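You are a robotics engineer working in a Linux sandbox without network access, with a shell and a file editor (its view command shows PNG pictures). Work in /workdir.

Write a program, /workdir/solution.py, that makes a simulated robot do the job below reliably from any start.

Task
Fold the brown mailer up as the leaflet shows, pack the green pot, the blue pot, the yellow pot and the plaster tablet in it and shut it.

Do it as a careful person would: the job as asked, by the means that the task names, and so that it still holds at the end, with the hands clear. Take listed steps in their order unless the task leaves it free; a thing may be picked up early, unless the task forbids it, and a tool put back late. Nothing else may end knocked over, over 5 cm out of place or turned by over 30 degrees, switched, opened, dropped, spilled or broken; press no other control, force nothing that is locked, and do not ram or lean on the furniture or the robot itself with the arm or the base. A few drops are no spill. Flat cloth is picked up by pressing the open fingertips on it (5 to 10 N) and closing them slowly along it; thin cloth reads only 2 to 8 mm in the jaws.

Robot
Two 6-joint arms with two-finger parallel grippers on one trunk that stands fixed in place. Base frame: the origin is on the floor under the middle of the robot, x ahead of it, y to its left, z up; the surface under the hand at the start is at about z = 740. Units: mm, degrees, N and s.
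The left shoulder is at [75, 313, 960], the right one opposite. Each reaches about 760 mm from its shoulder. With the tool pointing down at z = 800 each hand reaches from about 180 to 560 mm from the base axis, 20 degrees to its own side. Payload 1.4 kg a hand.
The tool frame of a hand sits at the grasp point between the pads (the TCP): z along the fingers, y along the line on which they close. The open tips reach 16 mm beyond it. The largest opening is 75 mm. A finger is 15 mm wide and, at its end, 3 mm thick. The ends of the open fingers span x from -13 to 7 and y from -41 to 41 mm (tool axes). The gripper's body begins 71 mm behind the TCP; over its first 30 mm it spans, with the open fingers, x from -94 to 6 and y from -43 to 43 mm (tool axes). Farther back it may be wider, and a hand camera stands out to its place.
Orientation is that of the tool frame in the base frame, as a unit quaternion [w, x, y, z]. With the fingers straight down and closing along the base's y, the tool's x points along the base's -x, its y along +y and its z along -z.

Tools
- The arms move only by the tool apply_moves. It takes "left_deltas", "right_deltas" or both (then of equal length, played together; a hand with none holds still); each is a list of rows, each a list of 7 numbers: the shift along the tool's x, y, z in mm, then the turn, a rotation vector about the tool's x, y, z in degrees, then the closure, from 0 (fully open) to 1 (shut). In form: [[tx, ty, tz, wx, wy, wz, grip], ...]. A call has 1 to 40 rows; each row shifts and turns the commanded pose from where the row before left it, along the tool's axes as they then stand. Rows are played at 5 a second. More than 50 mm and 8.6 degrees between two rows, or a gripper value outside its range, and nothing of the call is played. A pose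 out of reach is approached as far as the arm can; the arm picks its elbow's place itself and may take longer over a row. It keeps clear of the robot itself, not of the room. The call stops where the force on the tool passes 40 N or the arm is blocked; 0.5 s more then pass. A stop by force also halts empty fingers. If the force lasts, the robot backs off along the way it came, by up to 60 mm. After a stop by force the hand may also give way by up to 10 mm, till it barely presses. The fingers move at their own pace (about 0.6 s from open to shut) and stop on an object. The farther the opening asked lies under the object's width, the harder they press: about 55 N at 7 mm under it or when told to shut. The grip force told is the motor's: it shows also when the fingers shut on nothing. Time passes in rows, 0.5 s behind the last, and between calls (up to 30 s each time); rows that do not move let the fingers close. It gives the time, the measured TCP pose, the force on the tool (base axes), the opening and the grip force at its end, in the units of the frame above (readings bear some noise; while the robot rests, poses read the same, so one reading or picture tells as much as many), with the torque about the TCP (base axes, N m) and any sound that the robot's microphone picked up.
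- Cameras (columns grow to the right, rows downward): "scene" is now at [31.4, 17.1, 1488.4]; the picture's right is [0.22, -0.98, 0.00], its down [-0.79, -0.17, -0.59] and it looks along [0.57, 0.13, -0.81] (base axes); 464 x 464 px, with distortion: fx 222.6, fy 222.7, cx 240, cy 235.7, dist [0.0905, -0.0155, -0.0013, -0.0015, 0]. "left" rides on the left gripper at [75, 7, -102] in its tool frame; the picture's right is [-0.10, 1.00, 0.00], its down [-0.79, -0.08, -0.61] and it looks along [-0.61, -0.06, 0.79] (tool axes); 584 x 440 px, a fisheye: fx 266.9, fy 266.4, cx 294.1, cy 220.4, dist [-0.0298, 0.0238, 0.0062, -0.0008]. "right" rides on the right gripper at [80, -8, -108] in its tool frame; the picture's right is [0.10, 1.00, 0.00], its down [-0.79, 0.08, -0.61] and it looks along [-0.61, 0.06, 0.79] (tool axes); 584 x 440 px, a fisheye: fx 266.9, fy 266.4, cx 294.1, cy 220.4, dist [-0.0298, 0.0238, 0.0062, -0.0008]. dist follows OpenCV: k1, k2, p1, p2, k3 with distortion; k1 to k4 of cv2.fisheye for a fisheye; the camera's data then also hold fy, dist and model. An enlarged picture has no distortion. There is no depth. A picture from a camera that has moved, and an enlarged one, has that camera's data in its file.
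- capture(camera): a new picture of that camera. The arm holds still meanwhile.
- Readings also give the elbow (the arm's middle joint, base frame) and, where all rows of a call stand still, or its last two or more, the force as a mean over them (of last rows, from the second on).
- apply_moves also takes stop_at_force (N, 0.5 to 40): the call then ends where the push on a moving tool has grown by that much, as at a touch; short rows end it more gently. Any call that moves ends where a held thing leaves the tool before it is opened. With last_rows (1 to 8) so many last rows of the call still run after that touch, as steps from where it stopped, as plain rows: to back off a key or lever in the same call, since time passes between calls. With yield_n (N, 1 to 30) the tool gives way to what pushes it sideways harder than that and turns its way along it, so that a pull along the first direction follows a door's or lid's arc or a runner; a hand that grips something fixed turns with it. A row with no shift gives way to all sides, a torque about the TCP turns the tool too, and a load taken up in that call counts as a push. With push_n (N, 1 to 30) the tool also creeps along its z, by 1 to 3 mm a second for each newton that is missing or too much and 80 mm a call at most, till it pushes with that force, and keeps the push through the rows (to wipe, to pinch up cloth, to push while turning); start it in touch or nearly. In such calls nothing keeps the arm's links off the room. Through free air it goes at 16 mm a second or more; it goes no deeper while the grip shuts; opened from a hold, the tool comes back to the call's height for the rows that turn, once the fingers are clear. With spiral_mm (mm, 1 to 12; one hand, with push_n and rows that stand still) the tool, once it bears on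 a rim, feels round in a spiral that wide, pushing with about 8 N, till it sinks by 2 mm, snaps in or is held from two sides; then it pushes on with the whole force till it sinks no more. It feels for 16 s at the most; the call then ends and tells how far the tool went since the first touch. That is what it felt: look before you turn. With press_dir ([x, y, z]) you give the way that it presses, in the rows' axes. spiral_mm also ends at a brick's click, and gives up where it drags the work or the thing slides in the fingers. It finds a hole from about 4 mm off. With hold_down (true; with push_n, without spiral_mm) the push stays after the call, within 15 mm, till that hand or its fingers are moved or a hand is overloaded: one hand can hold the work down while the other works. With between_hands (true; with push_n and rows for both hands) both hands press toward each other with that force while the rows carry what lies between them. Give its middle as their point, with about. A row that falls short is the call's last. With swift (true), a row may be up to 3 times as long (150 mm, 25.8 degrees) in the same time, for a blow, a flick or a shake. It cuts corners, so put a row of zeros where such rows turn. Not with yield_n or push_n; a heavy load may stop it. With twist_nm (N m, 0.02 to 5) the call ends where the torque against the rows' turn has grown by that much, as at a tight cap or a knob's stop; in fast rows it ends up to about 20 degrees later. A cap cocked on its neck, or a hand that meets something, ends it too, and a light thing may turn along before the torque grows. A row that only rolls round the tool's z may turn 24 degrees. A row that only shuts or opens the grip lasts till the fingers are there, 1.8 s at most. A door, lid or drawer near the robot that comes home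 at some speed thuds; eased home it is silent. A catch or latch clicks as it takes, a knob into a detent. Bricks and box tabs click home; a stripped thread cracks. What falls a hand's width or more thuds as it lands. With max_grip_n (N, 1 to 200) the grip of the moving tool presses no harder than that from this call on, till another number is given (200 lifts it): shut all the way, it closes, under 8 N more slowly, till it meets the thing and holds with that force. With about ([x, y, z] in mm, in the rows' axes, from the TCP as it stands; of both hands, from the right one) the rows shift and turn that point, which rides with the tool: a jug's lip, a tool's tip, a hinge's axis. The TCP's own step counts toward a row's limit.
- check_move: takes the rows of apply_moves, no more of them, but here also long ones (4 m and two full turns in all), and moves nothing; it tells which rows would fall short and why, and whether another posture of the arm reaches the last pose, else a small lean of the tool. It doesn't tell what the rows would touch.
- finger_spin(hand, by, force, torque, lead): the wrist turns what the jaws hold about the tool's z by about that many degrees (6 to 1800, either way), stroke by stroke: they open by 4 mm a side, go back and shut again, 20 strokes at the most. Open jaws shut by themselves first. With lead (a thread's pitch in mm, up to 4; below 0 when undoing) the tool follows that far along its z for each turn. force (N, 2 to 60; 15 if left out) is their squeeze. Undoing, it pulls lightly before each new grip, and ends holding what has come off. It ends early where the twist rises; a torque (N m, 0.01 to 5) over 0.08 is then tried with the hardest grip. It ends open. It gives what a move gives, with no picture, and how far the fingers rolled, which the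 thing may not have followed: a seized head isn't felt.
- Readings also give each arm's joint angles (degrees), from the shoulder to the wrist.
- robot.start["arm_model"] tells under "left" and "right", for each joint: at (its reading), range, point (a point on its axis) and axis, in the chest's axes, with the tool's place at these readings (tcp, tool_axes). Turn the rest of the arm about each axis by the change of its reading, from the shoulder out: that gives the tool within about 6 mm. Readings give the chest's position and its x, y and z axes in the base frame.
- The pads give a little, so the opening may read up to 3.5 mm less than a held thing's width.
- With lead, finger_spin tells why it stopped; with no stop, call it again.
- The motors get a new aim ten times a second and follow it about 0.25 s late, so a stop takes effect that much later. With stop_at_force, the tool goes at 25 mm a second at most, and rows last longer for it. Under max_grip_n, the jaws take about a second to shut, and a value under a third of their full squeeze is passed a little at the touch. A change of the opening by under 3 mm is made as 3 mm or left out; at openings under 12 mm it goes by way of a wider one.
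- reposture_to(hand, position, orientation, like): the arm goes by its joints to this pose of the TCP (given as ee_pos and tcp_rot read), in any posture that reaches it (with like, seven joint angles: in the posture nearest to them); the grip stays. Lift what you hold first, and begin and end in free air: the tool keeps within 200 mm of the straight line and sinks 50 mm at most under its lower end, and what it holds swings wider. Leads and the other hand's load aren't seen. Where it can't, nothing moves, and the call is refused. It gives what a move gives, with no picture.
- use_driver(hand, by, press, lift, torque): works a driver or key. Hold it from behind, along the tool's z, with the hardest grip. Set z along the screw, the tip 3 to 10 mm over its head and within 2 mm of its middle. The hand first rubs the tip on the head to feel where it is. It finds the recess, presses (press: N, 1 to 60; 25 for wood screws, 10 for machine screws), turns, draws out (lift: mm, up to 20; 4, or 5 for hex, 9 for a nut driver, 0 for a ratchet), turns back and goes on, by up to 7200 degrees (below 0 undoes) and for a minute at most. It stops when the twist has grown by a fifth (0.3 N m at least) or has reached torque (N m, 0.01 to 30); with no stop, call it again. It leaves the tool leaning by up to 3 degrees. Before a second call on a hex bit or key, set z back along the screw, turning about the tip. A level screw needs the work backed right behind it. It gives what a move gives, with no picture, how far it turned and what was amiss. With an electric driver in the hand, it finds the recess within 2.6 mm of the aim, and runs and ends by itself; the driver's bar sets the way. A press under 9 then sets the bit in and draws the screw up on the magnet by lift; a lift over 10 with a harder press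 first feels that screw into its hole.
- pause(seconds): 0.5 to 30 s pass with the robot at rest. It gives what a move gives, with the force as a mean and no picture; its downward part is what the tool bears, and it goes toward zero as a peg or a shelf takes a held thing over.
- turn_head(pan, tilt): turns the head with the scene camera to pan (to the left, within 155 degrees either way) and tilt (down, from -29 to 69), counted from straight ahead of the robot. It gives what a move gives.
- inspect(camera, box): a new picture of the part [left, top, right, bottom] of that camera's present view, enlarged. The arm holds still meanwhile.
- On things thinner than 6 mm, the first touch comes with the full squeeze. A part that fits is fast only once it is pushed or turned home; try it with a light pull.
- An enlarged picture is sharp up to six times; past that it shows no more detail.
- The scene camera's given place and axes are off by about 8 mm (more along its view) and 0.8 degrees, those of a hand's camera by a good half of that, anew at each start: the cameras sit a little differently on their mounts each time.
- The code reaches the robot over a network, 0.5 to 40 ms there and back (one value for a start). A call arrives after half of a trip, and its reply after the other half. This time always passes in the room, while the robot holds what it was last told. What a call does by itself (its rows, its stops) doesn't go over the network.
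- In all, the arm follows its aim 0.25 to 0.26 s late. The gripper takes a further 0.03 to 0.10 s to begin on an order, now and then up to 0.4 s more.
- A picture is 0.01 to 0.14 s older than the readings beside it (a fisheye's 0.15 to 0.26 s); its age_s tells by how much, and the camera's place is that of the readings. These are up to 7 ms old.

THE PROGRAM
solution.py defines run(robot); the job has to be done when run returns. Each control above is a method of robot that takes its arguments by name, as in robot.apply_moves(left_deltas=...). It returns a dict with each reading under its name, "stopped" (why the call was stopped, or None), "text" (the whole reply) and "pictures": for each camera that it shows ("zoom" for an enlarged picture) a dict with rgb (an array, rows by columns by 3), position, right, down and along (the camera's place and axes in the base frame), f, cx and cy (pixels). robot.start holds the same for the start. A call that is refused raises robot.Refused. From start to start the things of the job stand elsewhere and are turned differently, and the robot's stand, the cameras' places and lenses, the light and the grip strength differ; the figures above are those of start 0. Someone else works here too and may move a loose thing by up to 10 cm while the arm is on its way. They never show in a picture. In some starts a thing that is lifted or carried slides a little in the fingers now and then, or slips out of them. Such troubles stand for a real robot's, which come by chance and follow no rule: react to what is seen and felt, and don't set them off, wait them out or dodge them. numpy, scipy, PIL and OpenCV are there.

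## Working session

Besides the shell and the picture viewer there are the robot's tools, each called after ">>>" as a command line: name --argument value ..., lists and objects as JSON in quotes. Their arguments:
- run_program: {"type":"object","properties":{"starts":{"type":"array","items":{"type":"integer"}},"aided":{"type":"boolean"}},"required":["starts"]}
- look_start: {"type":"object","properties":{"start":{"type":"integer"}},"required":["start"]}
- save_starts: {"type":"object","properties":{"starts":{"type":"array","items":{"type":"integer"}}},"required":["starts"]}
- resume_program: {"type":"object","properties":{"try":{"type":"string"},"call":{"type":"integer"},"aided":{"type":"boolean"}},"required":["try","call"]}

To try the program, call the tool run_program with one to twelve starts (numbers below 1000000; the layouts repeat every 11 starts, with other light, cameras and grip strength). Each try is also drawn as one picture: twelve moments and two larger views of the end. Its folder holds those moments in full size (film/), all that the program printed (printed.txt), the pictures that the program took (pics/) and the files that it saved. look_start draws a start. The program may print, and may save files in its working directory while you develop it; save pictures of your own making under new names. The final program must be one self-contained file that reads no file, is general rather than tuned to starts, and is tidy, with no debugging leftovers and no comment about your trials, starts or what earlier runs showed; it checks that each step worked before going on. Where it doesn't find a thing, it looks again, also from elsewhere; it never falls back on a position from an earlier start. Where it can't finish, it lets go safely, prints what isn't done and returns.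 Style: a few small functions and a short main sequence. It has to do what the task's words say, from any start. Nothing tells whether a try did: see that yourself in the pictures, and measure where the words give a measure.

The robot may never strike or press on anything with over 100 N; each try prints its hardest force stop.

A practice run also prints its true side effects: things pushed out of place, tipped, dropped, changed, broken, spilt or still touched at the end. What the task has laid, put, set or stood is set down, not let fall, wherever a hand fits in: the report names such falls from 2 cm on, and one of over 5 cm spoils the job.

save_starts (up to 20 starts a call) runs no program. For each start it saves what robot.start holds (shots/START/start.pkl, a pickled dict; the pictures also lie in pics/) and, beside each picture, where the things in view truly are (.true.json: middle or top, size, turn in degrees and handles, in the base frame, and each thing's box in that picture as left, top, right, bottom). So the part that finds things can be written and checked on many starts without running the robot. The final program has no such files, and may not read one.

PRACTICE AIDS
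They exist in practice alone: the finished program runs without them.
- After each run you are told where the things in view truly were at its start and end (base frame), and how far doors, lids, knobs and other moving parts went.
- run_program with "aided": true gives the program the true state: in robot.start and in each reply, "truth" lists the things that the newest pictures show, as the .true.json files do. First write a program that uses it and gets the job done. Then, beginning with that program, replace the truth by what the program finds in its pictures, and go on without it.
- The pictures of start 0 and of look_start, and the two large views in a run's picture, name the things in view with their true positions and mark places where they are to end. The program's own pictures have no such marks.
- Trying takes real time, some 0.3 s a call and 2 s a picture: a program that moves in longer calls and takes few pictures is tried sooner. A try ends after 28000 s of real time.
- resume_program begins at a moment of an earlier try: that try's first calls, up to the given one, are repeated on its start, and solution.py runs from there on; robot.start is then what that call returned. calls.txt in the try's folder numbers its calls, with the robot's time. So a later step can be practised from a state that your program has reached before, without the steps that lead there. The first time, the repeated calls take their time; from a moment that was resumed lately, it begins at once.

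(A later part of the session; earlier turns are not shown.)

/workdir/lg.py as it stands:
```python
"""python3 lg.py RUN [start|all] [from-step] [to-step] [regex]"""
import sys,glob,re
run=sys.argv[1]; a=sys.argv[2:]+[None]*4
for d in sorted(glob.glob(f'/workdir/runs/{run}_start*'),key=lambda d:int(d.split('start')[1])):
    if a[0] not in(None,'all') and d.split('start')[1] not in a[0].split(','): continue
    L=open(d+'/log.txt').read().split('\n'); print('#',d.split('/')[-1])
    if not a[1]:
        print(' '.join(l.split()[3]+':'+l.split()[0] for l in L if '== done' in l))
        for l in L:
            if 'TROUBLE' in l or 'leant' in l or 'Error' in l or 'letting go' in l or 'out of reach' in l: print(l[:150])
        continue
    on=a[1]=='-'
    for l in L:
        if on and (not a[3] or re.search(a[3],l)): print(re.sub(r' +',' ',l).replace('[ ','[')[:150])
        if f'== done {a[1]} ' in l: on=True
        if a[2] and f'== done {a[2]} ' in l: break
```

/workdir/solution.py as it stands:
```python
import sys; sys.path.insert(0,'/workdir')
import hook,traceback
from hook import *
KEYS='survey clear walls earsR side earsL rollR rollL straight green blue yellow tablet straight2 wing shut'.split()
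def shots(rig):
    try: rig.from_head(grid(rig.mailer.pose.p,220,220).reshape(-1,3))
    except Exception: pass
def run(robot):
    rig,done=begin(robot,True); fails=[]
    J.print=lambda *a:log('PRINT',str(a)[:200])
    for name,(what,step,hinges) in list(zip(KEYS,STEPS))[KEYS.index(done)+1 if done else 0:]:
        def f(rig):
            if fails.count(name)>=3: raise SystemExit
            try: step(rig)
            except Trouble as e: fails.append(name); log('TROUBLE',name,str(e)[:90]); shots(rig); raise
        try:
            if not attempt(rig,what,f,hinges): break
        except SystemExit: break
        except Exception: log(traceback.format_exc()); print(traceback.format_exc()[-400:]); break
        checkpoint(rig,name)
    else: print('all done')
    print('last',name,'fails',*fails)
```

```bash
cd /workdir; cat src/i_shut.py src/j_main.py; cat hook.py
```

```text
from h_fold import *

# ---------------------------------------------------------------- packing and shutting

BERTHS = dict(zip(THINGS, ((54, 60), (10, 22), (-28, -16), (-64, -56))))      # where along the tray each is lowered, and slid to


def straighten(rig):
    """Slides the tray back to its place."""
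    rig.look()
    work, hand = work_places(rig)[2], rig.hands[L]
    off = rig.mailer.pose.minus(work)
    if np.abs(off[:2]).max() > 15 or abs(off[5]) > 4:
        hold_front(rig, hand, 30, 55)
        hand.insist(*(rig.holder.at(0, 87, 2, between(rig.mailer.pose, work, t)) for t in (.3, .6, .85, 1, 1)))
        rig.mailer, rig.holder.frame = Mailer(work, rig.mailer.angles), work
        release(rig, 87)
        rig.look()


def in_tray(rig, name):
    middle = rig.mailer.pose.p
    score, thing = find_thing(rig.from_head(grid(middle, 130, 130).reshape(-1, 3)), name, middle, 110, shade=1)
    return score > .4 and (np.abs(rig.mailer.pose.inv()(thing.p)[:2]) < (90, 45)).all()


def put_in(rig, name):
    """Brings a thing round the lid's wing and lowers it into the tray, with the wrist leaning away from the lid."""
    hand, held = pick(rig, name, search(rig, [name])[name])
    side, (above, berth), start = SIGN[hand.h], BERTHS[name], rig.mailer.pose.inv()(rig.load.place)
    yaw = yaw_of(rig.mailer.pose) - side * 92

    def at(u, v, z):
        foot = rig.mailer.pose((u, v, z))
        aim = carrying(hand, held, foot, yaw)
        return aim._replace(pose=aim.pose.moved(np.r_[NONE, 8 * rig.mailer.pose.Q[:, 0]], foot))

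    if abs(start[0]) < 235 and start[1] > -10:
        carry(hand, held, rig.mailer.pose((side * 240, start[1], 0)), rig.load.yaw)
    carry(hand, held, rig.mailer.pose((side * 235, -35, 0)), yaw)
    hand.go(at(side * 190, -25, 68), at(above, -6, 68), step=25)
    rig.look(hand)
    require(hand.width() > 20, f'the {name} slipped out')
    beyond = hand.insist(at(above, 3, 64)) * (1, 1, 0)
    hand.go(*(shifted(at(u, 3, z), beyond) for u, z in ((above, 40), (above, 20), (above, 11), (berth, 9), (berth, 2))), step=9)
    rig.load = None
    hand.let_go(hand.width() + 9, 0, vec(0, -6, 75))
    hand.go(shifted(hand.aim, rig.mailer.pose.Q @ (side * 200 - berth, -40, 20)), step=30, leeway=50)


def pack(rig, name):
    rig.look()
    if not in_tray(rig, name):
        put_in(rig, name)
        require(in_tray(rig, name), f'the {name} is not in the tray')


def flap_aim(hand, u, angle, width, back=0, press=0, hinge=(50, 147)):
    """Jaws on the tuck flap, which leans forward by an angle."""
    Q = wall_tool(90 - angle, 30)
    return hand.at(vec(u, *hinge) + 17 * slope(90 - angle) - back * Q[:, 2], Q, width, -press * Z)


def hold_lid(rig, hand, u):
    """Pinches the flap and stands the lid upright."""
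    def at(width, back):
        angles = rig.mailer.angles
        angle = angles['back'] + angles['lid'] + angles['flap'] - 90
        Q = wall_tool(90 - max(angle, back / 4), 30)
        return hand.at(rig.mailer.place('lid', u, 194.4) + 17 * slope(90 - angle) - back * wall_tool(90 - angle, 30)[:, 2], Q, width)

    rig.look()
    hand.travel(at(42, 70))
    rig.look(hand)
    hand.go(at(42, 65), at(42, 40), *(at(w, 0) for w in (42, 26, 15, 7, 0, 0)), step=20)
    require(1 < hand.width() < 5, 'the lid is not in the hand')
    hand.go(flap_aim(hand, u, 0, 0), flap_aim(hand, u, 0, 0, press=6), step=8)
    rig.look(expect={'lid': 90 - rig.mailer.angles['back'], 'flap': 0})


def wing_aim(hand, u, v, width=45, force=NONE, z=98):
    """The place is that of the front finger."""
    return hand.at((u, v, z), end_tool(33, 8), width, vec(*force, 0)[:3], finger=-Y)


def pinch_wing(rig, hand):
    """A finger sweeps the wing round from behind, and the jaws press it flat against the lid."""
    hand.travel(wing_aim(hand, 195, 72, z=140))
    rig.look(hand)
    hand.go(wing_aim(hand, 155, 70, z=110), wing_aim(hand, 121, 67), step=20)
    hand.go(*(wing_aim(hand, u, v, 45, force) for u, v, *force in
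              ((121, 40, 0, -2.5), (119, 27, -1, -2.5), (111, 19, -2.5, -1.5), (99, 17, -3, 0), (85, 20, -3, 1), (76, 26, -2, 2))), step=10)
    beyond = hand.insist(wing_aim(hand, 74, 27, 36, (-2, 2))) @ rig.mailer.pose.Q[:, 0] * rig.mailer.pose.Q[:, 0]
    hand.go(*(shifted(wing_aim(hand, 74, v, w, (0, 0, -press)), beyond) for v, w, press in ((29, 26, 0), (34, 17, 0), (39, 8, 0), (39, 8, 4))), step=10)
    rig.mailer.angles[hand.h + ' wing'] = 165


def leave_wing(rig, hand):
    hand.go(*(wing_aim(hand, *stop) for stop in ((75, 35, 18), (77, 29, 30), (83, 21, 40), (108, 17))),
            wing_aim(hand, 143, 17, z=118), wing_aim(hand, 215, 10, z=150), step=20)
    rig.mailer.angles[hand.h + ' wing'] = 98


def fold_wing(rig, h):
    """Leaflet 6: one wing."""
    name, holder = h + ' wing', rig.hands[OTHER[h]]
    hold_lid(rig, holder, 35)
    pinch_wing(rig, rig.hands[h])
    rig.wait(3)
    leave_wing(rig, rig.hands[h])
    holder.let_go(30, 60, vec(90, 0, 35))
    require(rig.look(doubt={name: (0, 130)})[name] > 83, f'the {name} does not stay in')


def lid_aim(hand, lid, flap, pitch, spare=2, press=0, r=33):
    """One finger is behind the lid and one on the flap, which they hold folded; pitch is the hand's, forward."""
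    edge = vec(35, 48.5, 52.7) + 94 * slope(90 - lid)
    p, behind = edge + r * slope(90 - lid - flap) - 2.5 * slope(-lid - flap), slope(180 - lid)
    width = (edge + 1.5 * behind - p) @ behind / (slope(180 - pitch) @ behind) + spare
    return hand.at(p, wall_tool(90 - pitch, 28), width, press * slope(-min(90, lid + flap)), finger=-Y)


def crease_flap(rig, hand):
    """Leaflet 6: bends the flap forward as far as the wrist goes, and lets go of it."""
    hand.go(*(flap_aim(hand, 45, a, 0, press=5, hinge=(50 + a / 25, 147)) for a in np.linspace(0, 74, 8)))
    rig.wait(3)
    hand.go(*(flap_aim(hand, 45, *stop) for stop in ((63, 0), (52, 0), (42, 0), (42, 22), (42, 22), (42, 22, 50), (42, 22, 80))), step=25)


def fold_flap(rig, hand):
    """Folds the creased flap down between the fingers. Gives how far beyond its aim the hand has to press."""
    hand.travel(shifted(lid_aim(hand, 0, 10, 0, 36), rig.mailer.pose.Q @ (25, 0, 40)))
    angles = rig.look(hand, {'flap': 43}, {'flap': (0, 70)})
    require(angles['flap'] > 25, 'the flap does not stay bent')
    lid = np.clip(angles['back'] + angles['lid'] - 89, 0, 10)
    hand.go(lid_aim(hand, lid, 10, 0, 36), lid_aim(hand, lid, 30, 0, 24), step=11)
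    beyond = hand.insist(*(lid_aim(hand, lid + 1, flap, 0, spare, press, 35) for flap, spare, press in
                           ((50, 16, 1.5), (66, 10, 4), (82, 7, 5), (96, 4, 5), (105, 3, 5), (105, 3, 5))))
    require(rig.look(hand, {'flap': 105}, {'flap': (35, 135)})['flap'] > 90, 'the flap is not between the fingers')
    return beyond


def lower_lid(rig, hand, beyond):
    """Leaflet 7: leads the flap in behind the front wall, then presses the lid home."""
    def behind(lid, pitch, width, press, rise=0):
        p = vec(35, 48.5, 52.7 + rise) + 68 * slope(90 - lid) - 2 * slope(-lid)
        return hand.at(p, wall_tool(90 - pitch, 28), width, -press * Z, finger=Y)

    for stops in (((3, 116, 2), (10, 120, 8), (22, 120, 17), (35, 120, 26)), ((48, 120, 35), (56, 120, 41), (63, 120, 45), (69, 120, 47))):
        beyond = hand.insist(*(lid_aim(hand, *stop, press=4) for stop in stops), beyond=beyond)
        angles = rig.look(hand, {'lid': stops[-1][0], 'flap': 115}, {'flap': (70, 135)})
    hand.go(behind(71, 35, 33, 4), behind(74, 20, 38, 4), behind(78, 5, 50, 4), step=10)
    hand.go(behind(85, 0, 65, 5), behind(92, 0, 70, 7), behind(93, 0, 70, 10), step=6)
    rig.wait(5)
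    hand.go(*(behind(90, 0, 70, 0, rise) for rise in (0, 30, 100)))
    rig.mailer.angles.update({'lid': 91, 'flap': 90, 'left wing': 95, 'right wing': 95})


def open_lid(rig):
    """A fingertip under the flap's end stands a lid up again that has sunk too far forward to be pinched."""
    hand, angles = rig.hands[R], rig.mailer.angles
    lid, flap = angles['back'] + angles['lid'] - 90, angles['flap']

    def at(u, t, gap):
        way = slope(90 - (lid + flap) * (1 - t) + 25 * t)
        p = vec(u, 48.5, 52.7) + 94 * slope(90 - lid * (1 - t) + 12 * t) + 30 * way + gap * np.cross(X, way)
        return hand.at(p, turn(-25, 0, 0).T @ side_tool(50, 0), 0)

    hand.travel(shifted(at(150, 0, 14), 30 * Z))
    rig.look(hand)
    hand.go(at(130, 0, 14), at(95, 0, 14), *(at(70, t, 0) for t in np.linspace(0, 1, 9)))
    rig.wait(3)
    hand.go(at(70, .8, 15), at(70, .7, 30), at(150, .7, 40))
    rig.look(expect={'lid': 10, 'flap': 25}, doubt={'lid': (-10, 50), 'flap': (0, 80)})


def shut(rig):
    """Leaflet 6 and 7: the left wing, the flap, and the lid."""
    left, right = rig.hands[L], rig.hands[R]
    if rig.mailer.angles['lid'] + rig.mailer.angles['flap'] > 65:
        open_lid(rig)
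    hold_lid(rig, right, 45)
    pinch_wing(rig, left)
    crease_flap(rig, right)
    beyond = fold_flap(rig, right)
    leave_wing(rig, left)
    require(rig.look(doubt={'left wing': (40, 130)})['left wing'] > 78, 'the left wing does not stay in')
    lower_lid(rig, right, beyond)
    for hand in (left, right):
        hand.home()
    angles = rig.look(doubt={'lid': (25, 95), 'flap': (40, 100)})
    require(angles['back'] + angles['lid'] > 173, 'the lid is not shut')
from i_shut import *

# ---------------------------------------------------------------- the job

def put_back(rig):
    """Returns a thing that is still in a hand to where it came from."""
    load, rig.load = rig.load, None
    if load and load.hand.width() > 20:
        hand, held = load[:2]
        hand.go(carrying(hand, held, (hand.pose() @ held).p * (1, 1, 0) + (TABLE + 70) * Z, bearing(hand.aim.pose.Q[:, 1])))
        carry(*load, 70)
        set_down(rig, *load)


def lower_mailer(rig):
    """Sets the mailer down if the holder has it lifted."""
    holder, rig.holder = rig.holder, None
    if holder and holder.hand.width() > 1 and holder.hand.pose().p[2] > TABLE + 60:
        holder.go((45, 75, 0), (20, 85, 0), (0, 85, 5))


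def make_safe(rig):
    """Sets down what the hands hold and takes them clear."""
    first, second = sorted(rig.hands.values(), key=lambda hand: any(user and user.hand is hand for user in (rig.holder, rig.load)))
    actions = [first.withdraw, partial(put_back, rig), partial(lower_mailer, rig), second.withdraw]
    for i, action in enumerate(actions):
        try:
            action()
        except (Trouble, rig.robot.Refused) as trouble:
            print('while letting go:', trouble)
            if i < 8:
                actions.append(action)


def attempt(rig, what, step, hinges):
    """Tries a step a few times; after a failure, the hinges that it may have moved are measured anew."""
    for tries in range(4):
        try:
            if tries and hinges:
                rig.look(doubt=dict.fromkeys(hinges, (0, 125)))
            step(rig)
            return True
        except (Trouble, rig.robot.Refused) as trouble:
            print(f'{what}: {trouble}')
            make_safe(rig)
    return False


def on_side(h, *panels):
    return [f'{h} {panel}' for panel in panels]


WALLS = ['back', 'front']
STEPS = [('finding the mailer', survey, []),
         ('making room', clear_table, []),
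         ('raising the front and back walls', raise_walls, WALLS),
         ('folding the right ears in', partial(fold_ears, h=R), WALLS + on_side(R, 'front ear', 'back ear')),
         ('creasing the right wall', crease_side, WALLS + on_side(R, 'outer')),
         ('folding the left ears in', partial(fold_ears, h=L), WALLS + on_side(L, 'front ear', 'back ear')),
         ('rolling the right wall over', roll_right, WALLS + on_side(R, 'outer', 'top', 'inner')),
         ('rolling the left wall over', roll_left, on_side(L, 'outer', 'top', 'inner')),
         ('setting the tray straight', straighten, ['lid']),
         *[(f'packing the {name}', partial(pack, name=name), ['lid']) for name in THINGS],
         ('setting the tray straight again', straighten, ['lid']),
         ('folding the right wing', partial(fold_wing, h=R), ['lid', 'flap', 'right wing']),
         ('shutting the lid', shut, ['lid', 'flap', 'right wing', 'left wing'])]


def run(robot):
    rig = Rig(robot)
    for i, step in enumerate(STEPS):
        if not attempt(rig, *step):
            print('Not done:', '; '.join(what for what, _, _ in STEPS[i:]))
            return
    print('The mailer is folded, packed and shut.')
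"""Development wrapper: logs truth beside estimates, saves states and the data of each look."""
import sys,pickle,glob,os,io,re; sys.path.insert(0,'/workdir/src')
import j_main as J, f_move as F, g_lay as G
from j_main import *
np.set_printoptions(precision=1,suppress=True,linewidth=220)
TN={n:'brown mailer '+{'front':'front wall','back':'back wall','flap':'tuck flap'}.get(n,n.replace('outer','outer wall').replace('inner','inner wall').replace('top','wall top').replace('wing','lid wing')) for n in HINGES}
short=lambda n:n.replace('left ','L').replace('right ','R').replace('front ear','fe').replace('back ear','be').replace('outer','out').replace('inner','in').replace('front','F').replace('back','B')
class Spy:
    def __init__(s,robot,n=0): s.r=robot; s.n=n; s.start=robot.start; s.Refused=robot.Refused; s.truth={}; s.t=robot.start['clock']
    def __getattr__(s,name):
        def f(**k):
            r=getattr(s.r,name)(**k); s.n+=name!='check_move'; s.t=r.get('clock',s.t)
            if name in('capture','inspect'): s.truth.update({t['name']:t for t in r.get('truth',[])})
            for k in r:
                if 'leant' in k or 'out of reach' in k or k=='heard': log('  !',k,str(r[k])[:110])
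            return r
        return f
LOG=[]; SPY=None; SAVE=True
def log(*a):
    s=io.StringIO(); print(f'{SPY.n}@{SPY.t:.0f}',*a,file=s); LOG.append(s.getvalue())
    with open('log.txt','a') as f: f.write(s.getvalue())
def truth_of(T):
    t=T.get('brown mailer'); return (on_table(*t['centre'][:2],t['yaw']) if t else None),{n:T[TN[n]]['now'] for n in HINGES if TN[n] in T and 'now' in T[TN[n]]}
look0,settle0=Rig.look,F.settle; VIEWS=[]
def settle1(views,m,doubt):
    r=settle0(views,m,doubt); VIEWS.append(([(v.lens,v.pose,v.spheres) for v in views],m,doubt,r)); return r
F.settle=settle1
def look1(rig,hand=None,expect=None,doubt=None):
    SPY.truth={}; VIEWS.clear()
    try: return look0(rig,hand,expect,doubt)
    finally:
        if VIEWS:
            m,q=max((v[3] for v in VIEWS),key=lambda r:r[1]); tp,ta=truth_of(SPY.truth)
            if SAVE: pickle.dump((VIEWS[0],tp,ta,getattr(rig,'gauge',None)),open(f'look{SPY.n:04d}.pkl','wb'))
            e=(getattr(rig,'gauge',Pose())@m.pose).minus(tp)[[0,1,5]] if tp else ''
            log('look',sys._getframe(1).f_code.co_name,hand.h[0] if hand else '-',f'q{q:.2f}'+'*'*(len(VIEWS)>1),np.round([*m.pose.p[:2],yaw_of(m.pose)]).astype(int),'err',e,' '.join(f'{short(n)}{a:.0f}'+(f'/{ta[n]:.0f}' if n in ta and abs(ta[n]-a)>3 else '' if n in ta else '?') for n,a in m.angles.items() if abs(a)>4 or abs(ta.get(n,0))>4))
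Rig.look=look1
SEEN={}
def changes(rig):
    ta=truth_of({t['name']:t for t in rig.reply.get('truth',[])})[1]; out=[]
    for n,a in ta.items():
        if abs(a-SEEN.get(n,0))>1.9: out.append(f'{short(n)}{a:.0f}'); SEEN[n]=a
    return ' '.join(out)
move0=Rig.move
def move1(rig,ways,*a,**o):
    f=sys._getframe(1)
    while f.f_code.co_name in('go','travel','move1','let_go','home','insist','move'): f=f.f_back
    try: move0(rig,ways,*a,**o)
    finally:
        for hand in ways:
            M=rig.mailer.pose; want=hand.mirror*M.inv()(hand.aim.pose(hand.aim.tip)); T={t['name']:t for t in rig.reply.get('truth',[])}
            log('  .',f.f_code.co_name,f.f_lineno,hand.h[0],np.round(want).astype(int),'off',np.round(hand.tip()-want).astype(int),f'w{hand.width():.1f}','F',round(np.linalg.norm(rig.reply[hand.h+'_ft_force'])),changes(rig))
Rig.move=move1
cal0=G.calibrate
def cal1(arms,blank,S):
    r=cal0(arms,blank,S); rig=arms[L].rig; tp=truth_of(SPY.truth)[0]
    if tp: rig.gauge=tp@r[0].inv()
    log('cal',len(S),round(r[2].cost),r[0].minus(tp)[[0,1,5]] if tp else '',r[1].p,*[(a.error,(a.told_mount.inv()@a.mount).p) for a in arms.values()]); return r
G.calibrate=cal1
def checkpoint(rig,name):
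    rig.wait(.5); r,rig.robot=rig.robot,None; rep=rig.reply; rig.reply={k:v for k,v in rep.items() if k!='pictures'}
    if SAVE: pickle.dump((rig,SPY.n,name),open(f'state_{name}.pkl','wb'))
    rig.robot=r; log('== done',name,time.strftime('%X'))
def begin(robot,resume=None):
    global SPY
    if robot.start['clock']>0 and resume:
        for f in sorted(glob.glob('/workdir/runs/*/state_*.pkl'))[::-1]:
            rig,n,name=pickle.load(open(f,'rb'))
            if abs(rig.reply['clock']-robot.start['clock'])<.25 and np.allclose(rig.reply['left_ee_pos'],robot.start['left_ee_pos'],atol=1.5):
                SPY=rig.robot=Spy(robot,n); log('resumed',f); return rig,name
        raise SystemExit('no state')
    SPY=Spy(robot); return Rig(SPY),None
```

```bash
cd /workdir; python3 lg.py 076; head -8 src/a_geom.py src/b_card.py src/c_see.py src/d_arm.py src/e_find.py; cat src/a_geom.py | sed -n 1,30p
```

```text
# 076_start0
survey:31@66 clear:57@103 walls:98@191 earsR:117@227 side:129@251 earsL:158@311 rollR:179@354 rollL:195@386 straight:213@411 green:235@442 blue:256@472 yellow:286@519 tablet:307@551 straight2:309@552 wing:328@590 shut:380@682
# 076_start1
survey:31@64 clear:74@128 walls:107@204 earsR:126@239 side:138@263 earsL:167@322 rollR:189@367 rollL:206@400 straight:224@426 green:245@453 blue:266@484 yellow:287@512 tablet:308@544 straight2:310@545 wing:329@582 shut:380@670
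# 076_start2
survey:31@66 clear:48@86 walls:90@172 earsR:109@208 side:121@232 earsL:150@291 rollR:172@336 rollL:188@368 straight:206@393 green:227@421 blue:249@455 yellow:270@487 tablet:291@519 straight2:293@520 wing:312@558 shut:364@649
# 076_start3
survey:31@65 clear:74@126
165@252 TROUBLE walls stopped in row 8 (left hand): the arm was blocked (hand on something outside); the command
193@303 TROUBLE walls stopped in row 8 (left hand): the arm was blocked (hand on something outside); the command
221@354 TROUBLE walls stopped in row 8 (left hand): the arm was blocked (hand on something outside); the command
# 076_start4
survey:31@65 clear:61@108 walls:102@195 earsR:121@231 side:133@255 earsL:162@315 rollR:184@361 rollL:199@392 straight:217@417 green:238@446 blue:259@478 yellow:280@508 tablet:301@540 straight2:303@541 wing:322@579 shut:374@670
# 076_start5
survey:31@65 clear:61@104 walls:94@178 earsR:113@213 side:125@236 earsL:154@295 rollR:176@340
189@364   ! left hand out of reach, approached as far as the arm can row 1 (row 1: the arm would meet the other arm; short by 6.0 mm and 4.0 degrees)
189@364 TROUBLE rollL the arms were in each other's way
191@365   ! left hand out of reach, approached as far as the arm can row 1 (row 1: the arm would meet the other arm; short by 0.0 mm and 6.0 degrees)
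191@365 PRINT ('while letting go:', Trouble("the arms were in each other's way"))
195@373 PRINT ('while letting go:', Trouble('stopped in row 2 (left hand): the force on the tool passed its limit at 40 N (the readings are from after
216@413   ! left hand out of reach, approached as far as the arm can row 1 (row 1: the arm would meet the other arm; short by 7.0 mm and 4.0 degrees)
216@413 TROUBLE rollL the arms were in each other's way
218@414   ! left hand out of reach, approached as far as the arm can row 1 (row 1: the arm would meet the other arm; short by 1.0 mm and 4.0 degrees)
218@414 PRINT ('while letting go:', Trouble("the arms were in each other's way"))
222@422 PRINT ('while letting go:', Trouble('stopped in row 4 (left hand): the force on the tool passed its limit at 40 N (the readings are from after
243@463   ! left hand out of reach, approached as far as the arm can row 1 (row 1: the arm would meet the other arm; short by 4.0 mm and 3.0 degrees)
243@463 TROUBLE rollL the arms were in each other's way
245@463   ! left hand out of reach, approached as far as the arm can row 1 (row 1: the arm would meet the other arm; short by 1.0 mm and 7.0 degrees)
245@463 PRINT ('while letting go:', Trouble("the arms were in each other's way"))
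# 076_start6
survey:31@66 clear:61@103
152@206 TROUBLE walls stopped in row 13 (left hand): the arm was blocked (hand on something outside); the comman
179@253 TROUBLE walls stopped in row 13 (left hand): the arm was blocked (hand on something outside); the comman
207@302 TROUBLE walls stopped in row 8 (left hand): the arm was blocked (hand on something outside); the command
# 076_start7
survey:31@66 clear:74@124 walls:163@275 earsR:182@310 side:194@334 earsL:223@395 rollR:244@438 rollL:260@470 straight:278@496 green:299@524 blue:320@555 yellow:341@586 tablet:364@627 straight2:366@628 wing:385@665 shut:437@756
# 076_start8
survey:31@66 clear:61@107 walls:94@181 earsR:113@217 side:125@240 earsL:154@301 rollR:176@344 rollL:192@375 straight:210@400 green:231@433 blue:252@464 yellow:273@495 tablet:294@528 straight2:296@529 wing:315@566 shut:366@656
# 076_start10
survey:31@66 clear:83@136 walls:161@277 earsR:180@313 side:192@337 earsL:221@397 rollR:244@444 rollL:314@567 straight:332@596 green:353@624 blue:374@656 yellow:404@702 tablet:425@733 straight2:427@734 wing:447@771 shut:500@865
257@469   ! left hand out of reach, approached as far as the arm can row 1 (row 1: the arm would meet the other arm; short by 4.0 mm and 2.0 degrees)
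257@469 TROUBLE rollL the arms were in each other's way
259@470   ! left hand out of reach, approached as far as the arm can row 1 (row 1: the arm would meet the other arm; short by 2.0 mm and 4.0 degrees)
259@470 PRINT ('while letting go:', Trouble("the arms were in each other's way"))
260@471   ! right hand out of reach, approached as far as the arm can row 1 (row 1: the arm would meet the other arm; short by 15.0 mm and 3.0 degrees
260@471 PRINT ('while letting go:', Trouble("the arms were in each other's way"))
261@471   ! left hand out of reach, approached as far as the arm can row 1 (row 1: the arm would meet the other arm; short by 2.0 mm and 5.0 degrees)
261@471 PRINT ('while letting go:', Trouble("the arms were in each other's way"))
262@473   ! right hand out of reach, approached as far as the arm can row 4 (row 4: the arm would meet the other arm; short by 18.0 mm and 0.0 degrees
262@473 PRINT ('while letting go:', Trouble("the arms were in each other's way"))
263@474   ! left hand out of reach, approached as far as the arm can row 1 (row 1: the arm would meet the other arm; short by 2.0 mm and 4.0 degrees)
263@474 PRINT ('while letting go:', Trouble("the arms were in each other's way"))
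264@474   ! right hand out of reach, approached as far as the arm can row 1 (row 1: the arm would meet the other arm; short by 4.0 mm and 3.0 degrees)
264@474 PRINT ('while letting go:', Trouble("the arms were in each other's way"))
265@476   ! left hand out of reach, approached as far as the arm can row 1 (row 1: the arm would meet the other arm; short by 2.0 mm and 4.0 degrees)
265@476 PRINT ('while letting go:', Trouble("the arms were in each other's way"))
266@477   ! right hand out of reach, approached as far as the arm can row 4 (row 4: the arm would meet the other arm; short by 12.0 mm and 0.0 degrees
266@477 PRINT ('while letting go:', Trouble("the arms were in each other's way"))
286@512 TROUBLE rollL the left tab did not click
==> src/a_geom.py <==
import re
import time
from collections import namedtuple
from functools import partial
from itertools import accumulate, product

import cv2
import numpy as np

==> src/b_card.py <==
from a_geom import *

# ---------------------------------------------------------------- the mailer
# Its frame: origin on the table under the middle of the base, u to the right, v towards the lid, z up.

def both_sides(points):
    return points + [(-u, v) for u, v in points[::-1]]


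==> src/c_see.py <==
from b_card import *

# ---------------------------------------------------------------- pictures

CARD_TINT = vec(.165, .245)       # log(R/G), log(G/B) of the card against white


def sample(image, uv):

==> src/d_arm.py <==
from c_see import *

# ---------------------------------------------------------------- the arms

JOINTS = [0, 1, 3, 4, 5, 6]
SPRING = vec(80, 80, 80, 10, 10, 10)          # N m / rad
FRICTION = vec(.2, .7, .55, .48, .42, .3)     # degrees of lag


==> src/e_find.py <==
from d_arm import *

# ---------------------------------------------------------------- finding things

POT = np.array([heading(a) * 18 + z * Z for a in range(0, 360, 20) for z in (19, 28)])
TABLET = 'plaster tablet'
BLOCK = np.array([(a * 24, b * 16, z) for a in (-1, 1) for b in (-1, 1) for z in (0, 20)], float)
Kind = namedtuple('Kind', 'tint hue_range solid yaws width grip')
import re
import time
from collections import namedtuple
from functools import partial
from itertools import accumulate, product

import cv2
import numpy as np
from scipy.optimize import least_squares
from scipy.spatial.distance import cdist
from scipy.spatial.transform import Rotation

L, R = 'left', 'right'
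SIGN = {L: -1, R: 1}
OTHER = {L: R, R: L}
X, Y, Z = np.eye(3)
TABLE = 740


# ---------------------------------------------------------------- geometry

def vec(*a):
    return np.array(a, float).ravel()


def unit(v):
    return v / np.linalg.norm(v, axis=-1, keepdims=True)


def turn(*rotvec):
```

```bash
cd /workdir; cat > build.py <<'E'
"""Concatenates src/ into final.py (and solution.py with an argument)."""
import glob,re,sys,shutil
DOC='''"""Folds the brown mailer, packs the three pots and the tablet in it and shuts it.

The mailer is modelled as hinged panels, which are fitted to the edges in the cameras' pictures before and after each step.
The arms are soft, so each move is worked out for their joints, with allowance for friction and for the push that is wanted.
"""
'''
out=DOC
for i,f in enumerate(sorted(glob.glob('/workdir/src/[a-j]_*.py'))):
    s=open(f).read()
    s=re.sub(r'^from [a-j]_\w+ import \*\n+','',s)
    out+=s.rstrip('\n')+'\n\n\n'
out=out.rstrip('\n')+'\n'
open('/workdir/final.py','w').write(out)
compile(out,'final.py','exec')
if sys.argv[1:]: shutil.copy('/workdir/final.py','/workdir/solution.py')
print(out.count('\n'),'lines')
E
python3 build.py; python3 -m pyflakes final.py 2>&1 | head; python3 lg.py 076 3,6 clear walls 'get_under|lift_front|TROUBLE|look' | head -70
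```

```text
1657 lines
python3.13: No module named pyflakes
# 076_start3
75@126 look raise_walls - q0.96 [543 139 94] err [-0.2 -0.3 0. ] 
76@126 look lay_square - q0.96 [543 139 94] err [-0.3 -0.2 0. ] 
90@147 look lay_square - q0.93* [500 121 102] err [-0.5 0.3 -0.4] 
107@168 look lay_square - q0.95* [457 32 137] err [-0.6 1.1 -0.2] 
120@185 look lay_square - q0.97* [458 83 163] err [-0.3 1.2 -0.7] 
131@198 look lay_square - q0.96 [481 78 170] err [0.2 1.1 -0.4] 
147@219 look lay_square - q0.96* [486 102 -142] err [-0.2 0.4 -0.3] 
156@232 look lay_square - q0.97 [437 51 -110] err [-0.9 1. 0. ] 
157@234 . lift_front 107 r [42 88 70] off [0 0 0] w0.0 F 9 
158@237 . lift_front 108 r [42 88 3] off [2 -2 -3] w0.0 F 24 
159@241 . get_under 81 l [42 -116 45] off [1 0 -3] w63.9 F 3 
161@241 look get_under l q0.93 [436 50 -111] err [-1.5 -0. -0.1] 
162@243 . get_under 83 l [42 -111 -1] off [0 -1 3] w63.9 F 10 
163@246 . get_under 85 l [42 -100 2] off [1 0 1] w64.5 F 18 
164@249 . get_under 89 l [42 -100 13] off [5 5 -2] w64.5 F 5 B3
165@252 . get_under 89 l [42 -100 15] off [5 -2 -5] w63.9 F 1 B-0
165@252 TROUBLE walls stopped in row 8 (left hand): the arm was blocked (hand on something outside); the command
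173@271 look attempt - q0.97 [441 53 -112] err [-1.1 0.3 -0.6] 
174@271 look raise_walls - q0.97 [441 53 -112] err [-1.2 0.2 -0.6] 
175@271 look lay_square - q0.97 [441 53 -112] err [-1.2 0.1 -0.6] 
184@284 look lay_square - q0.98 [437 51 -110] err [-1.1 0.2 -0.4] 
185@286 . lift_front 107 r [42 88 70] off [0 0 1] w0.0 F 3 
186@289 . lift_front 108 r [42 88 3] off [2 0 -2] w0.0 F 22 
187@292 . get_under 81 l [42 -116 45] off [1 -1 0] w64.2 F 2 
189@292 look get_under l q0.95 [436 51 -110] err [-1.6 -0.2 -0.5] 
190@294 . get_under 83 l [42 -111 -1] off [0 -3 4] w64.2 F 9 
191@297 . get_under 85 l [42 -100 3] off [0 1 1] w64.5 F 9 
192@300 . get_under 89 l [42 -99 13] off [5 5 1] w64.5 F 6 B4
193@303 . get_under 89 l [42 -99 16] off [3 -4 -4] w64.2 F 1 B-0
193@303 TROUBLE walls stopped in row 8 (left hand): the arm was blocked (hand on something outside); the command
201@322 look attempt - q0.97 [441 53 -111] err [-0.4 0.1 0. ] 
202@322 look raise_walls - q0.97 [441 53 -111] err [-0.3 0.1 0. ] 
203@322 look lay_square - q0.97 [441 53 -111] err [-0.4 0.1 0. ] 
212@335 look lay_square - q0.97 [438 51 -110] err [-0.4 0.3 -0.2] 
213@337 . lift_front 107 r [42 88 70] off [-1 1 1] w0.0 F 5 
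214@340 . lift_front 108 r [42 88 3] off [1 -1 -3] w0.0 F 25 
215@343 . get_under 81 l [42 -116 45] off [0 -1 -1] w64.5 F 3 
217@343 look get_under l q0.88 [436 50 -110] err [-1.5 -0.9 -0.5] 
218@345 . get_under 83 l [42 -111 -1] off [-1 -1 4] w64.5 F 8 
219@348 . get_under 85 l [42 -100 3] off [0 1 1] w65.1 F 13 
220@351 . get_under 89 l [42 -99 13] off [4 4 0] w64.8 F 2 B3
221@354 . get_under 89 l [42 -99 16] off [3 -2 -3] w64.5 F 1 B-0
221@354 TROUBLE walls stopped in row 8 (left hand): the arm was blocked (hand on something outside); the command
229@372 look attempt - q0.97 [441 53 -111] err [-1.1 0.4 -0.6] 
# 076_start6
62@103 look raise_walls - q0.98 [402 -27 -117] err [-0. -0. -0.] 
63@103 look lay_square - q0.98 [402 -27 -117] err [-0.1 -0. -0. ] 
72@116 look lay_square - q0.98 [408 3 -113] err [-0.6 0.8 0.3] 
81@126 look lay_square - q0.98 [409 13 -114] err [0. 0.3 -0.4] 
90@135 look lay_square - q0.98 [408 12 -113] err [-0.4 0.8 -0.2] 
99@143 look lay_square - q0.98 [408 14 -114] err [-0.3 0.9 -0.3] 
108@152 look lay_square - q0.98 [407 14 -113] err [0.3 0.8 0.4] 
117@161 look lay_square - q0.98 [407 14 -113] err [0.3 0.8 0.4] 
126@171 look lay_square - q0.98 [406 21 -113] err [0.2 0.2 -0.3] 
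135@180 look lay_square - q0.98 [402 24 -111] err [-0.4 0.7 0.2] 
144@189 look lay_square - q0.98 [402 24 -111] err [-0.5 0.6 0.3] 
145@190 . lift_front 107 r [42 88 70] off [-1 3 3] w0.0 F 4 
146@193 . lift_front 108 r [42 88 3] off [3 2 -2] w0.0 F 23 
147@198 . get_under 81 l [42 -116 45] off [3 1 -3] w64.4 F 3 
149@198 look get_under l q0.89 [402 22 -111] err [-0.6 -1.5 0.2] 
150@200 . get_under 83 l [42 -111 -1] off [4 -3 3] w64.4 F 10 
151@202 . get_under 85 l [42 -100 2] off [4 2 1] w65.1 F 13 
152@206 . get_under 89 l [42 -98 13] off [8 -5 -2] w64.4 F 1 
152@206 TROUBLE walls stopped in row 13 (left hand): the arm was blocked (hand on something outside); the comman
160@223 look attempt - q0.98 [404 26 -112] err [-0.6 0.4 0.4] 
161@223 look raise_walls - q0.98 [404 26 -112] err [-0.7 0.2 0.4] 
162@223 look lay_square - q0.98 [404 26 -112] err [-0.7 0.4 0.4] 
171@236 look lay_square - q0.98 [401 25 -110] err [-0.5 0.2 -0.2] 
172@238 . lift_front 107 r [42 88 70] off [0 2 1] w0.0 F 3 
```

```bash
cd /workdir; python3 lg.py 076 0,1,2,4,5,7,8,10 clear walls 'get_under|lift_front 1[01]|TROUBLE' | cut -c1-100 | grep -v ' r \[' | head -130
```

```text
# 076_start0
71@126 . get_under 81 l [42 -116 45] off [-1 -2 -1] w63.7 F 2 
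73@126 look get_under l q0.91 [405 49 -102] err [-0.4 -1.6 -0.1] 
74@128 . get_under 83 l [42 -111 -1] off [0 -4 3] w63.7 F 8 
75@130 . get_under 85 l [42 -100 2] off [0 0 1] w64.2 F 12 
76@134 . get_under 89 l [42 -99 12] off [1 2 -1] w64.3 F 5 B3
77@136 . get_under 89 l [42 -99 15] off [-6 63 33] w63.7 F 3 B-0
78@137 . get_under 93 l [42 -99 40] off [1 4 2] w63.7 F 4 
79@140 . get_under 81 l [42 -116 45] off [0 -2 -2] w63.7 F 3 
81@140 look get_under l q0.90 [405 49 -102] err [-1. -1.3 -0.4] 
82@142 . get_under 83 l [42 -111 -1] off [0 -3 2] w63.7 F 10 
83@144 . get_under 85 l [42 -100 1] off [-1 2 1] w64.3 F 8 
84@147 . get_under 89 l [42 -98 12] off [2 3 0] w64.2 F 5 B4
85@150 . get_under 89 l [42 -98 14] off [1 7 1] w64.2 F 3 B7
86@152 . get_under 89 l [42 -96 30] off [1 13 8] w64.1 F 2 F5 B15
88@156 . lift_front 112 l [42 -28 91] off [1 -12 -9] w30.1 F 9 B36 lid3
89@158 . lift_front 114 l [42 -27 92] off [0 -4 -4] w2.6 F 4 F10 B40
# 076_start1
88@153 . get_under 81 l [42 -116 45] off [0 -3 -2] w64.0 F 2 
90@153 look get_under l q0.96 [438 60 -101] err [0.7 0.1 -0.9] 
91@155 . get_under 83 l [42 -111 -1] off [-1 -1 2] w63.7 F 9 
92@158 . get_under 85 l [42 -100 1] off [-2 1 0] w64.5 F 15 
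93@161 . get_under 89 l [42 -98 12] off [4 5 -1] w64.5 F 7 B3
94@163 . get_under 89 l [42 -98 14] off [3 7 0] w64.5 F 2 B6
95@166 . get_under 89 l [42 -96 30] off [4 11 4] w64.2 F 5 F4 B12
97@170 . lift_front 112 l [42 -28 91] off [3 -15 -14] w30.7 F 10 B30 lid5
98@172 . lift_front 114 l [42 -27 92] off [0 -2 -4] w2.6 F 5 F10 B37 lid3
# 076_start2
71@122 . get_under 81 l [42 -116 45] off [1 -1 -1] w63.7 F 5 
73@122 look get_under l q0.91 [404 42 -104] err [1. -2.3 0.3] 
74@125 . get_under 83 l [42 -111 -1] off [2 -3 3] w63.7 F 10 
75@127 . get_under 85 l [42 -100 2] off [0 1 0] w64.3 F 7 
76@130 . get_under 89 l [42 -99 12] off [2 3 -1] w64.3 F 4 B4
77@132 . get_under 89 l [42 -99 15] off [2 5 0] w64.3 F 3 B6
78@134 . get_under 89 l [42 -97 30] off [4 10 5] w64.0 F 1 F4 B13
80@138 . lift_front 112 l [42 -28 91] off [2 -13 -9] w30.4 F 9 B35 lid3
81@141 . lift_front 114 l [42 -27 92] off [1 -3 -2] w2.6 F 6 F8 B42 lid1
# 076_start4
75@130 . get_under 81 l [42 -116 45] off [2 0 -1] w63.9 F 3 
77@130 look get_under l q0.95 [479 63 -111] err [-0.4 -0.7 0.6] 
78@133 . get_under 83 l [42 -111 -1] off [0 -1 3] w63.9 F 8 
79@135 . get_under 85 l [42 -100 2] off [-1 1 1] w64.6 F 15 
80@138 . get_under 89 l [42 -99 13] off [4 4 -1] w64.4 F 4 B3
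81@141 . get_under 89 l [42 -98 15] off [7 63 30] w63.9 F 8 B-0
82@142 . get_under 93 l [42 -99 40] off [2 5 2] w63.9 F 6 
83@144 . get_under 81 l [42 -116 45] off [0 -1 -1] w63.9 F 4 
85@144 look get_under l q0.93 [482 64 -112] err [-1. -1.1 0.1] 
86@147 . get_under 83 l [42 -111 -1] off [-1 -1 3] w63.9 F 7 
87@149 . get_under 85 l [42 -100 2] off [-1 1 1] w64.4 F 11 
88@153 . get_under 89 l [42 -99 12] off [2 3 0] w64.6 F 6 B4
89@154 . get_under 89 l [42 -99 15] off [1 6 1] w64.4 F 2 F2 B8
90@157 . get_under 89 l [42 -97 30] off [2 14 8] w64.4 F 2 F5 B15
92@161 . lift_front 112 l [42 -28 91] off [1 -10 -4] w30.4 F 12 B42
93@163 . lift_front 114 l [42 -27 92] off [2 -2 3] w2.6 F 3 B45
# 076_start5
75@128 . get_under 81 l [42 -116 45] off [2 -1 -1] w64.0 F 3 
77@128 look get_under l q0.90 [439 10 -105] err [-0.5 -1.8 -0.5] 
78@130 . get_under 83 l [42 -111 -1] off [2 -3 3] w64.0 F 8 
79@132 . get_under 85 l [42 -100 2] off [-1 2 0] w64.6 F 16 
80@135 . get_under 89 l [42 -98 12] off [2 2 0] w64.6 F 4 B4
81@137 . get_under 89 l [42 -98 15] off [2 5 0] w64.6 F 3 B6
82@139 . get_under 89 l [42 -96 31] off [2 9 5] w64.5 F 6 F4 B13
84@143 . lift_front 112 l [42 -28 91] off [12 -35 -30] w30.1 F 15 B21 lid3
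85@146 . lift_front 114 l [42 -27 92] off [2 -1 -4] w2.9 F 4 F11 B36
# 076_start7
136@210 . get_under 81 l [42 -116 45] off [-1 1 -4] w64.0 F 2 
138@210 look get_under l q0.95 [434 24 -110] err [0.9 -1.8 -0. ] 
139@212 . get_under 83 l [42 -111 -1] off [1 -6 4] w64.0 F 10 
140@215 . get_under 85 l [42 -100 3] off [2 1 2] w64.5 F 12 
141@218 . get_under 89 l [42 -99 13] off [3 2 -2] w64.5 F 3 B3
142@220 . get_under 89 l [42 -99 16] off [1 62 31] w64.0 F 3 B-0
143@222 . get_under 93 l [42 -99 41] off [2 3 -1] w64.0 F 3 
144@224 . get_under 81 l [42 -116 45] off [-2 2 -1] w64.0 F 2 
146@224 look get_under l q0.95 [436 24 -111] err [0.5 -1.8 -0.8] 
147@226 . get_under 83 l [42 -111 -1] off [0 1 3] w64.0 F 9 
148@229 . get_under 85 l [42 -100 2] off [1 1 2] w64.5 F 10 
149@232 . get_under 89 l [42 -99 13] off [4 3 -2] w64.5 F 7 B2
150@234 . get_under 89 l [42 -99 15] off [2 6 1] w64.5 F 4 B7
151@238 . get_under 89 l [42 -97 31] off [3 12 3] w64.5 F 3 F4 B13
153@241 . lift_front 112 l [42 -28 91] off [0 -16 -11] w30.8 F 13 B38
154@243 . lift_front 114 l [42 -27 92] off [-3 -1 1] w2.5 F 1 B45
# 076_start8
75@131 . get_under 81 l [42 -116 45] off [1 0 -1] w64.0 F 3 
77@131 look get_under l q0.84 [389 42 -110] err [-0.7 -3.6 -0.8] 
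78@133 . get_under 83 l [42 -111 -1] off [2 -5 3] w63.8 F 10 
79@135 . get_under 85 l [42 -100 2] off [1 1 2] w64.6 F 14 
80@138 . get_under 89 l [42 -99 13] off [4 2 -1] w64.6 F 5 B3
81@141 . get_under 89 l [42 -98 15] off [3 5 0] w64.6 F 5 B6
82@144 . get_under 89 l [42 -96 31] off [4 12 6] w64.4 F 3 F4 B14
84@148 . lift_front 112 l [42 -28 91] off [2 -16 -13] w30.6 F 12 B37
85@149 . lift_front 114 l [42 -27 92] off [1 -9 -7] w2.6 F 8 F15
# 076_start10
134@212 . get_under 81 l [42 -116 45] off [1 -1 -1] w63.6 F 2 
136@212 look get_under l q0.89 [402 9 -101] err [-1.3 -0.8 -0.1] 
137@215 . get_under 83 l [42 -111 -1] off [0 -1 4] w63.6 F 10 
138@217 . get_under 85 l [42 -100 3] off [1 1 1] w64.1 F 12 
139@220 . get_under 89 l [42 -99 14] off [4 3 0] w64.1 F 5 B3
140@222 . get_under 89 l [42 -98 16] off [-8 58 28] w63.6 F 8 B-0
141@223 . get_under 93 l [42 -98 41] off [0 6 3] w63.6 F 3 
142@226 . get_under 81 l [42 -116 45] off [1 1 -2] w63.6 F 3 
144@226 look get_under l q0.90 [404 10 -101] err [-1.7 -0.8 0.1] 
145@228 . get_under 83 l [42 -111 -1] off [0 -1 4] w63.4 F 8 
146@230 . get_under 85 l [42 -100 3] off [1 2 1] w64.1 F 14 
147@234 . get_under 89 l [42 -98 14] off [3 3 0] w64.1 F 8 B4
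148@236 . get_under 89 l [42 -98 16] off [2 5 0] w64.1 F 3 B7
149@238 . get_under 89 l [42 -96 32] off [4 11 5] w63.8 F 3 F4 B13
151@242 . lift_front 112 l [42 -28 91] off [2 -9 -7] w30.0 F 13 B39
152@244 . lift_front 114 l [42 -27 92] off [0 -2 -1] w2.6 F 7 F10
```

```bash
cd /workdir; sed -n 163,166p runs/076_start3/calls.txt | cut -c1-600; grep -h 'TROUBLE' runs/076_start3/log.txt | head -1; cat runs/076_start3/printed.txt | cut -c1-400 | head; grep -h PRINT runs/076_start3/log.txt | head -2
```

```text
163 246.2 s apply_moves
164 249.4 s apply_moves
165 252.0 s apply_moves
166 252.1 s inspect
165@252 TROUBLE walls stopped in row 8 (left hand): the arm was blocked (hand on something outside); the command
last walls fails walls walls walls
166@252 PRINT ('raising the front and back walls: stopped in row 8 (left hand): the arm was blocked (hand on something outside); the commanded pose is now the measured one',)
194@303 PRINT ('raising the front and back walls: stopped in row 8 (left hand): the arm was blocked (hand on something outside); the commanded pose is now the measured one',)
```

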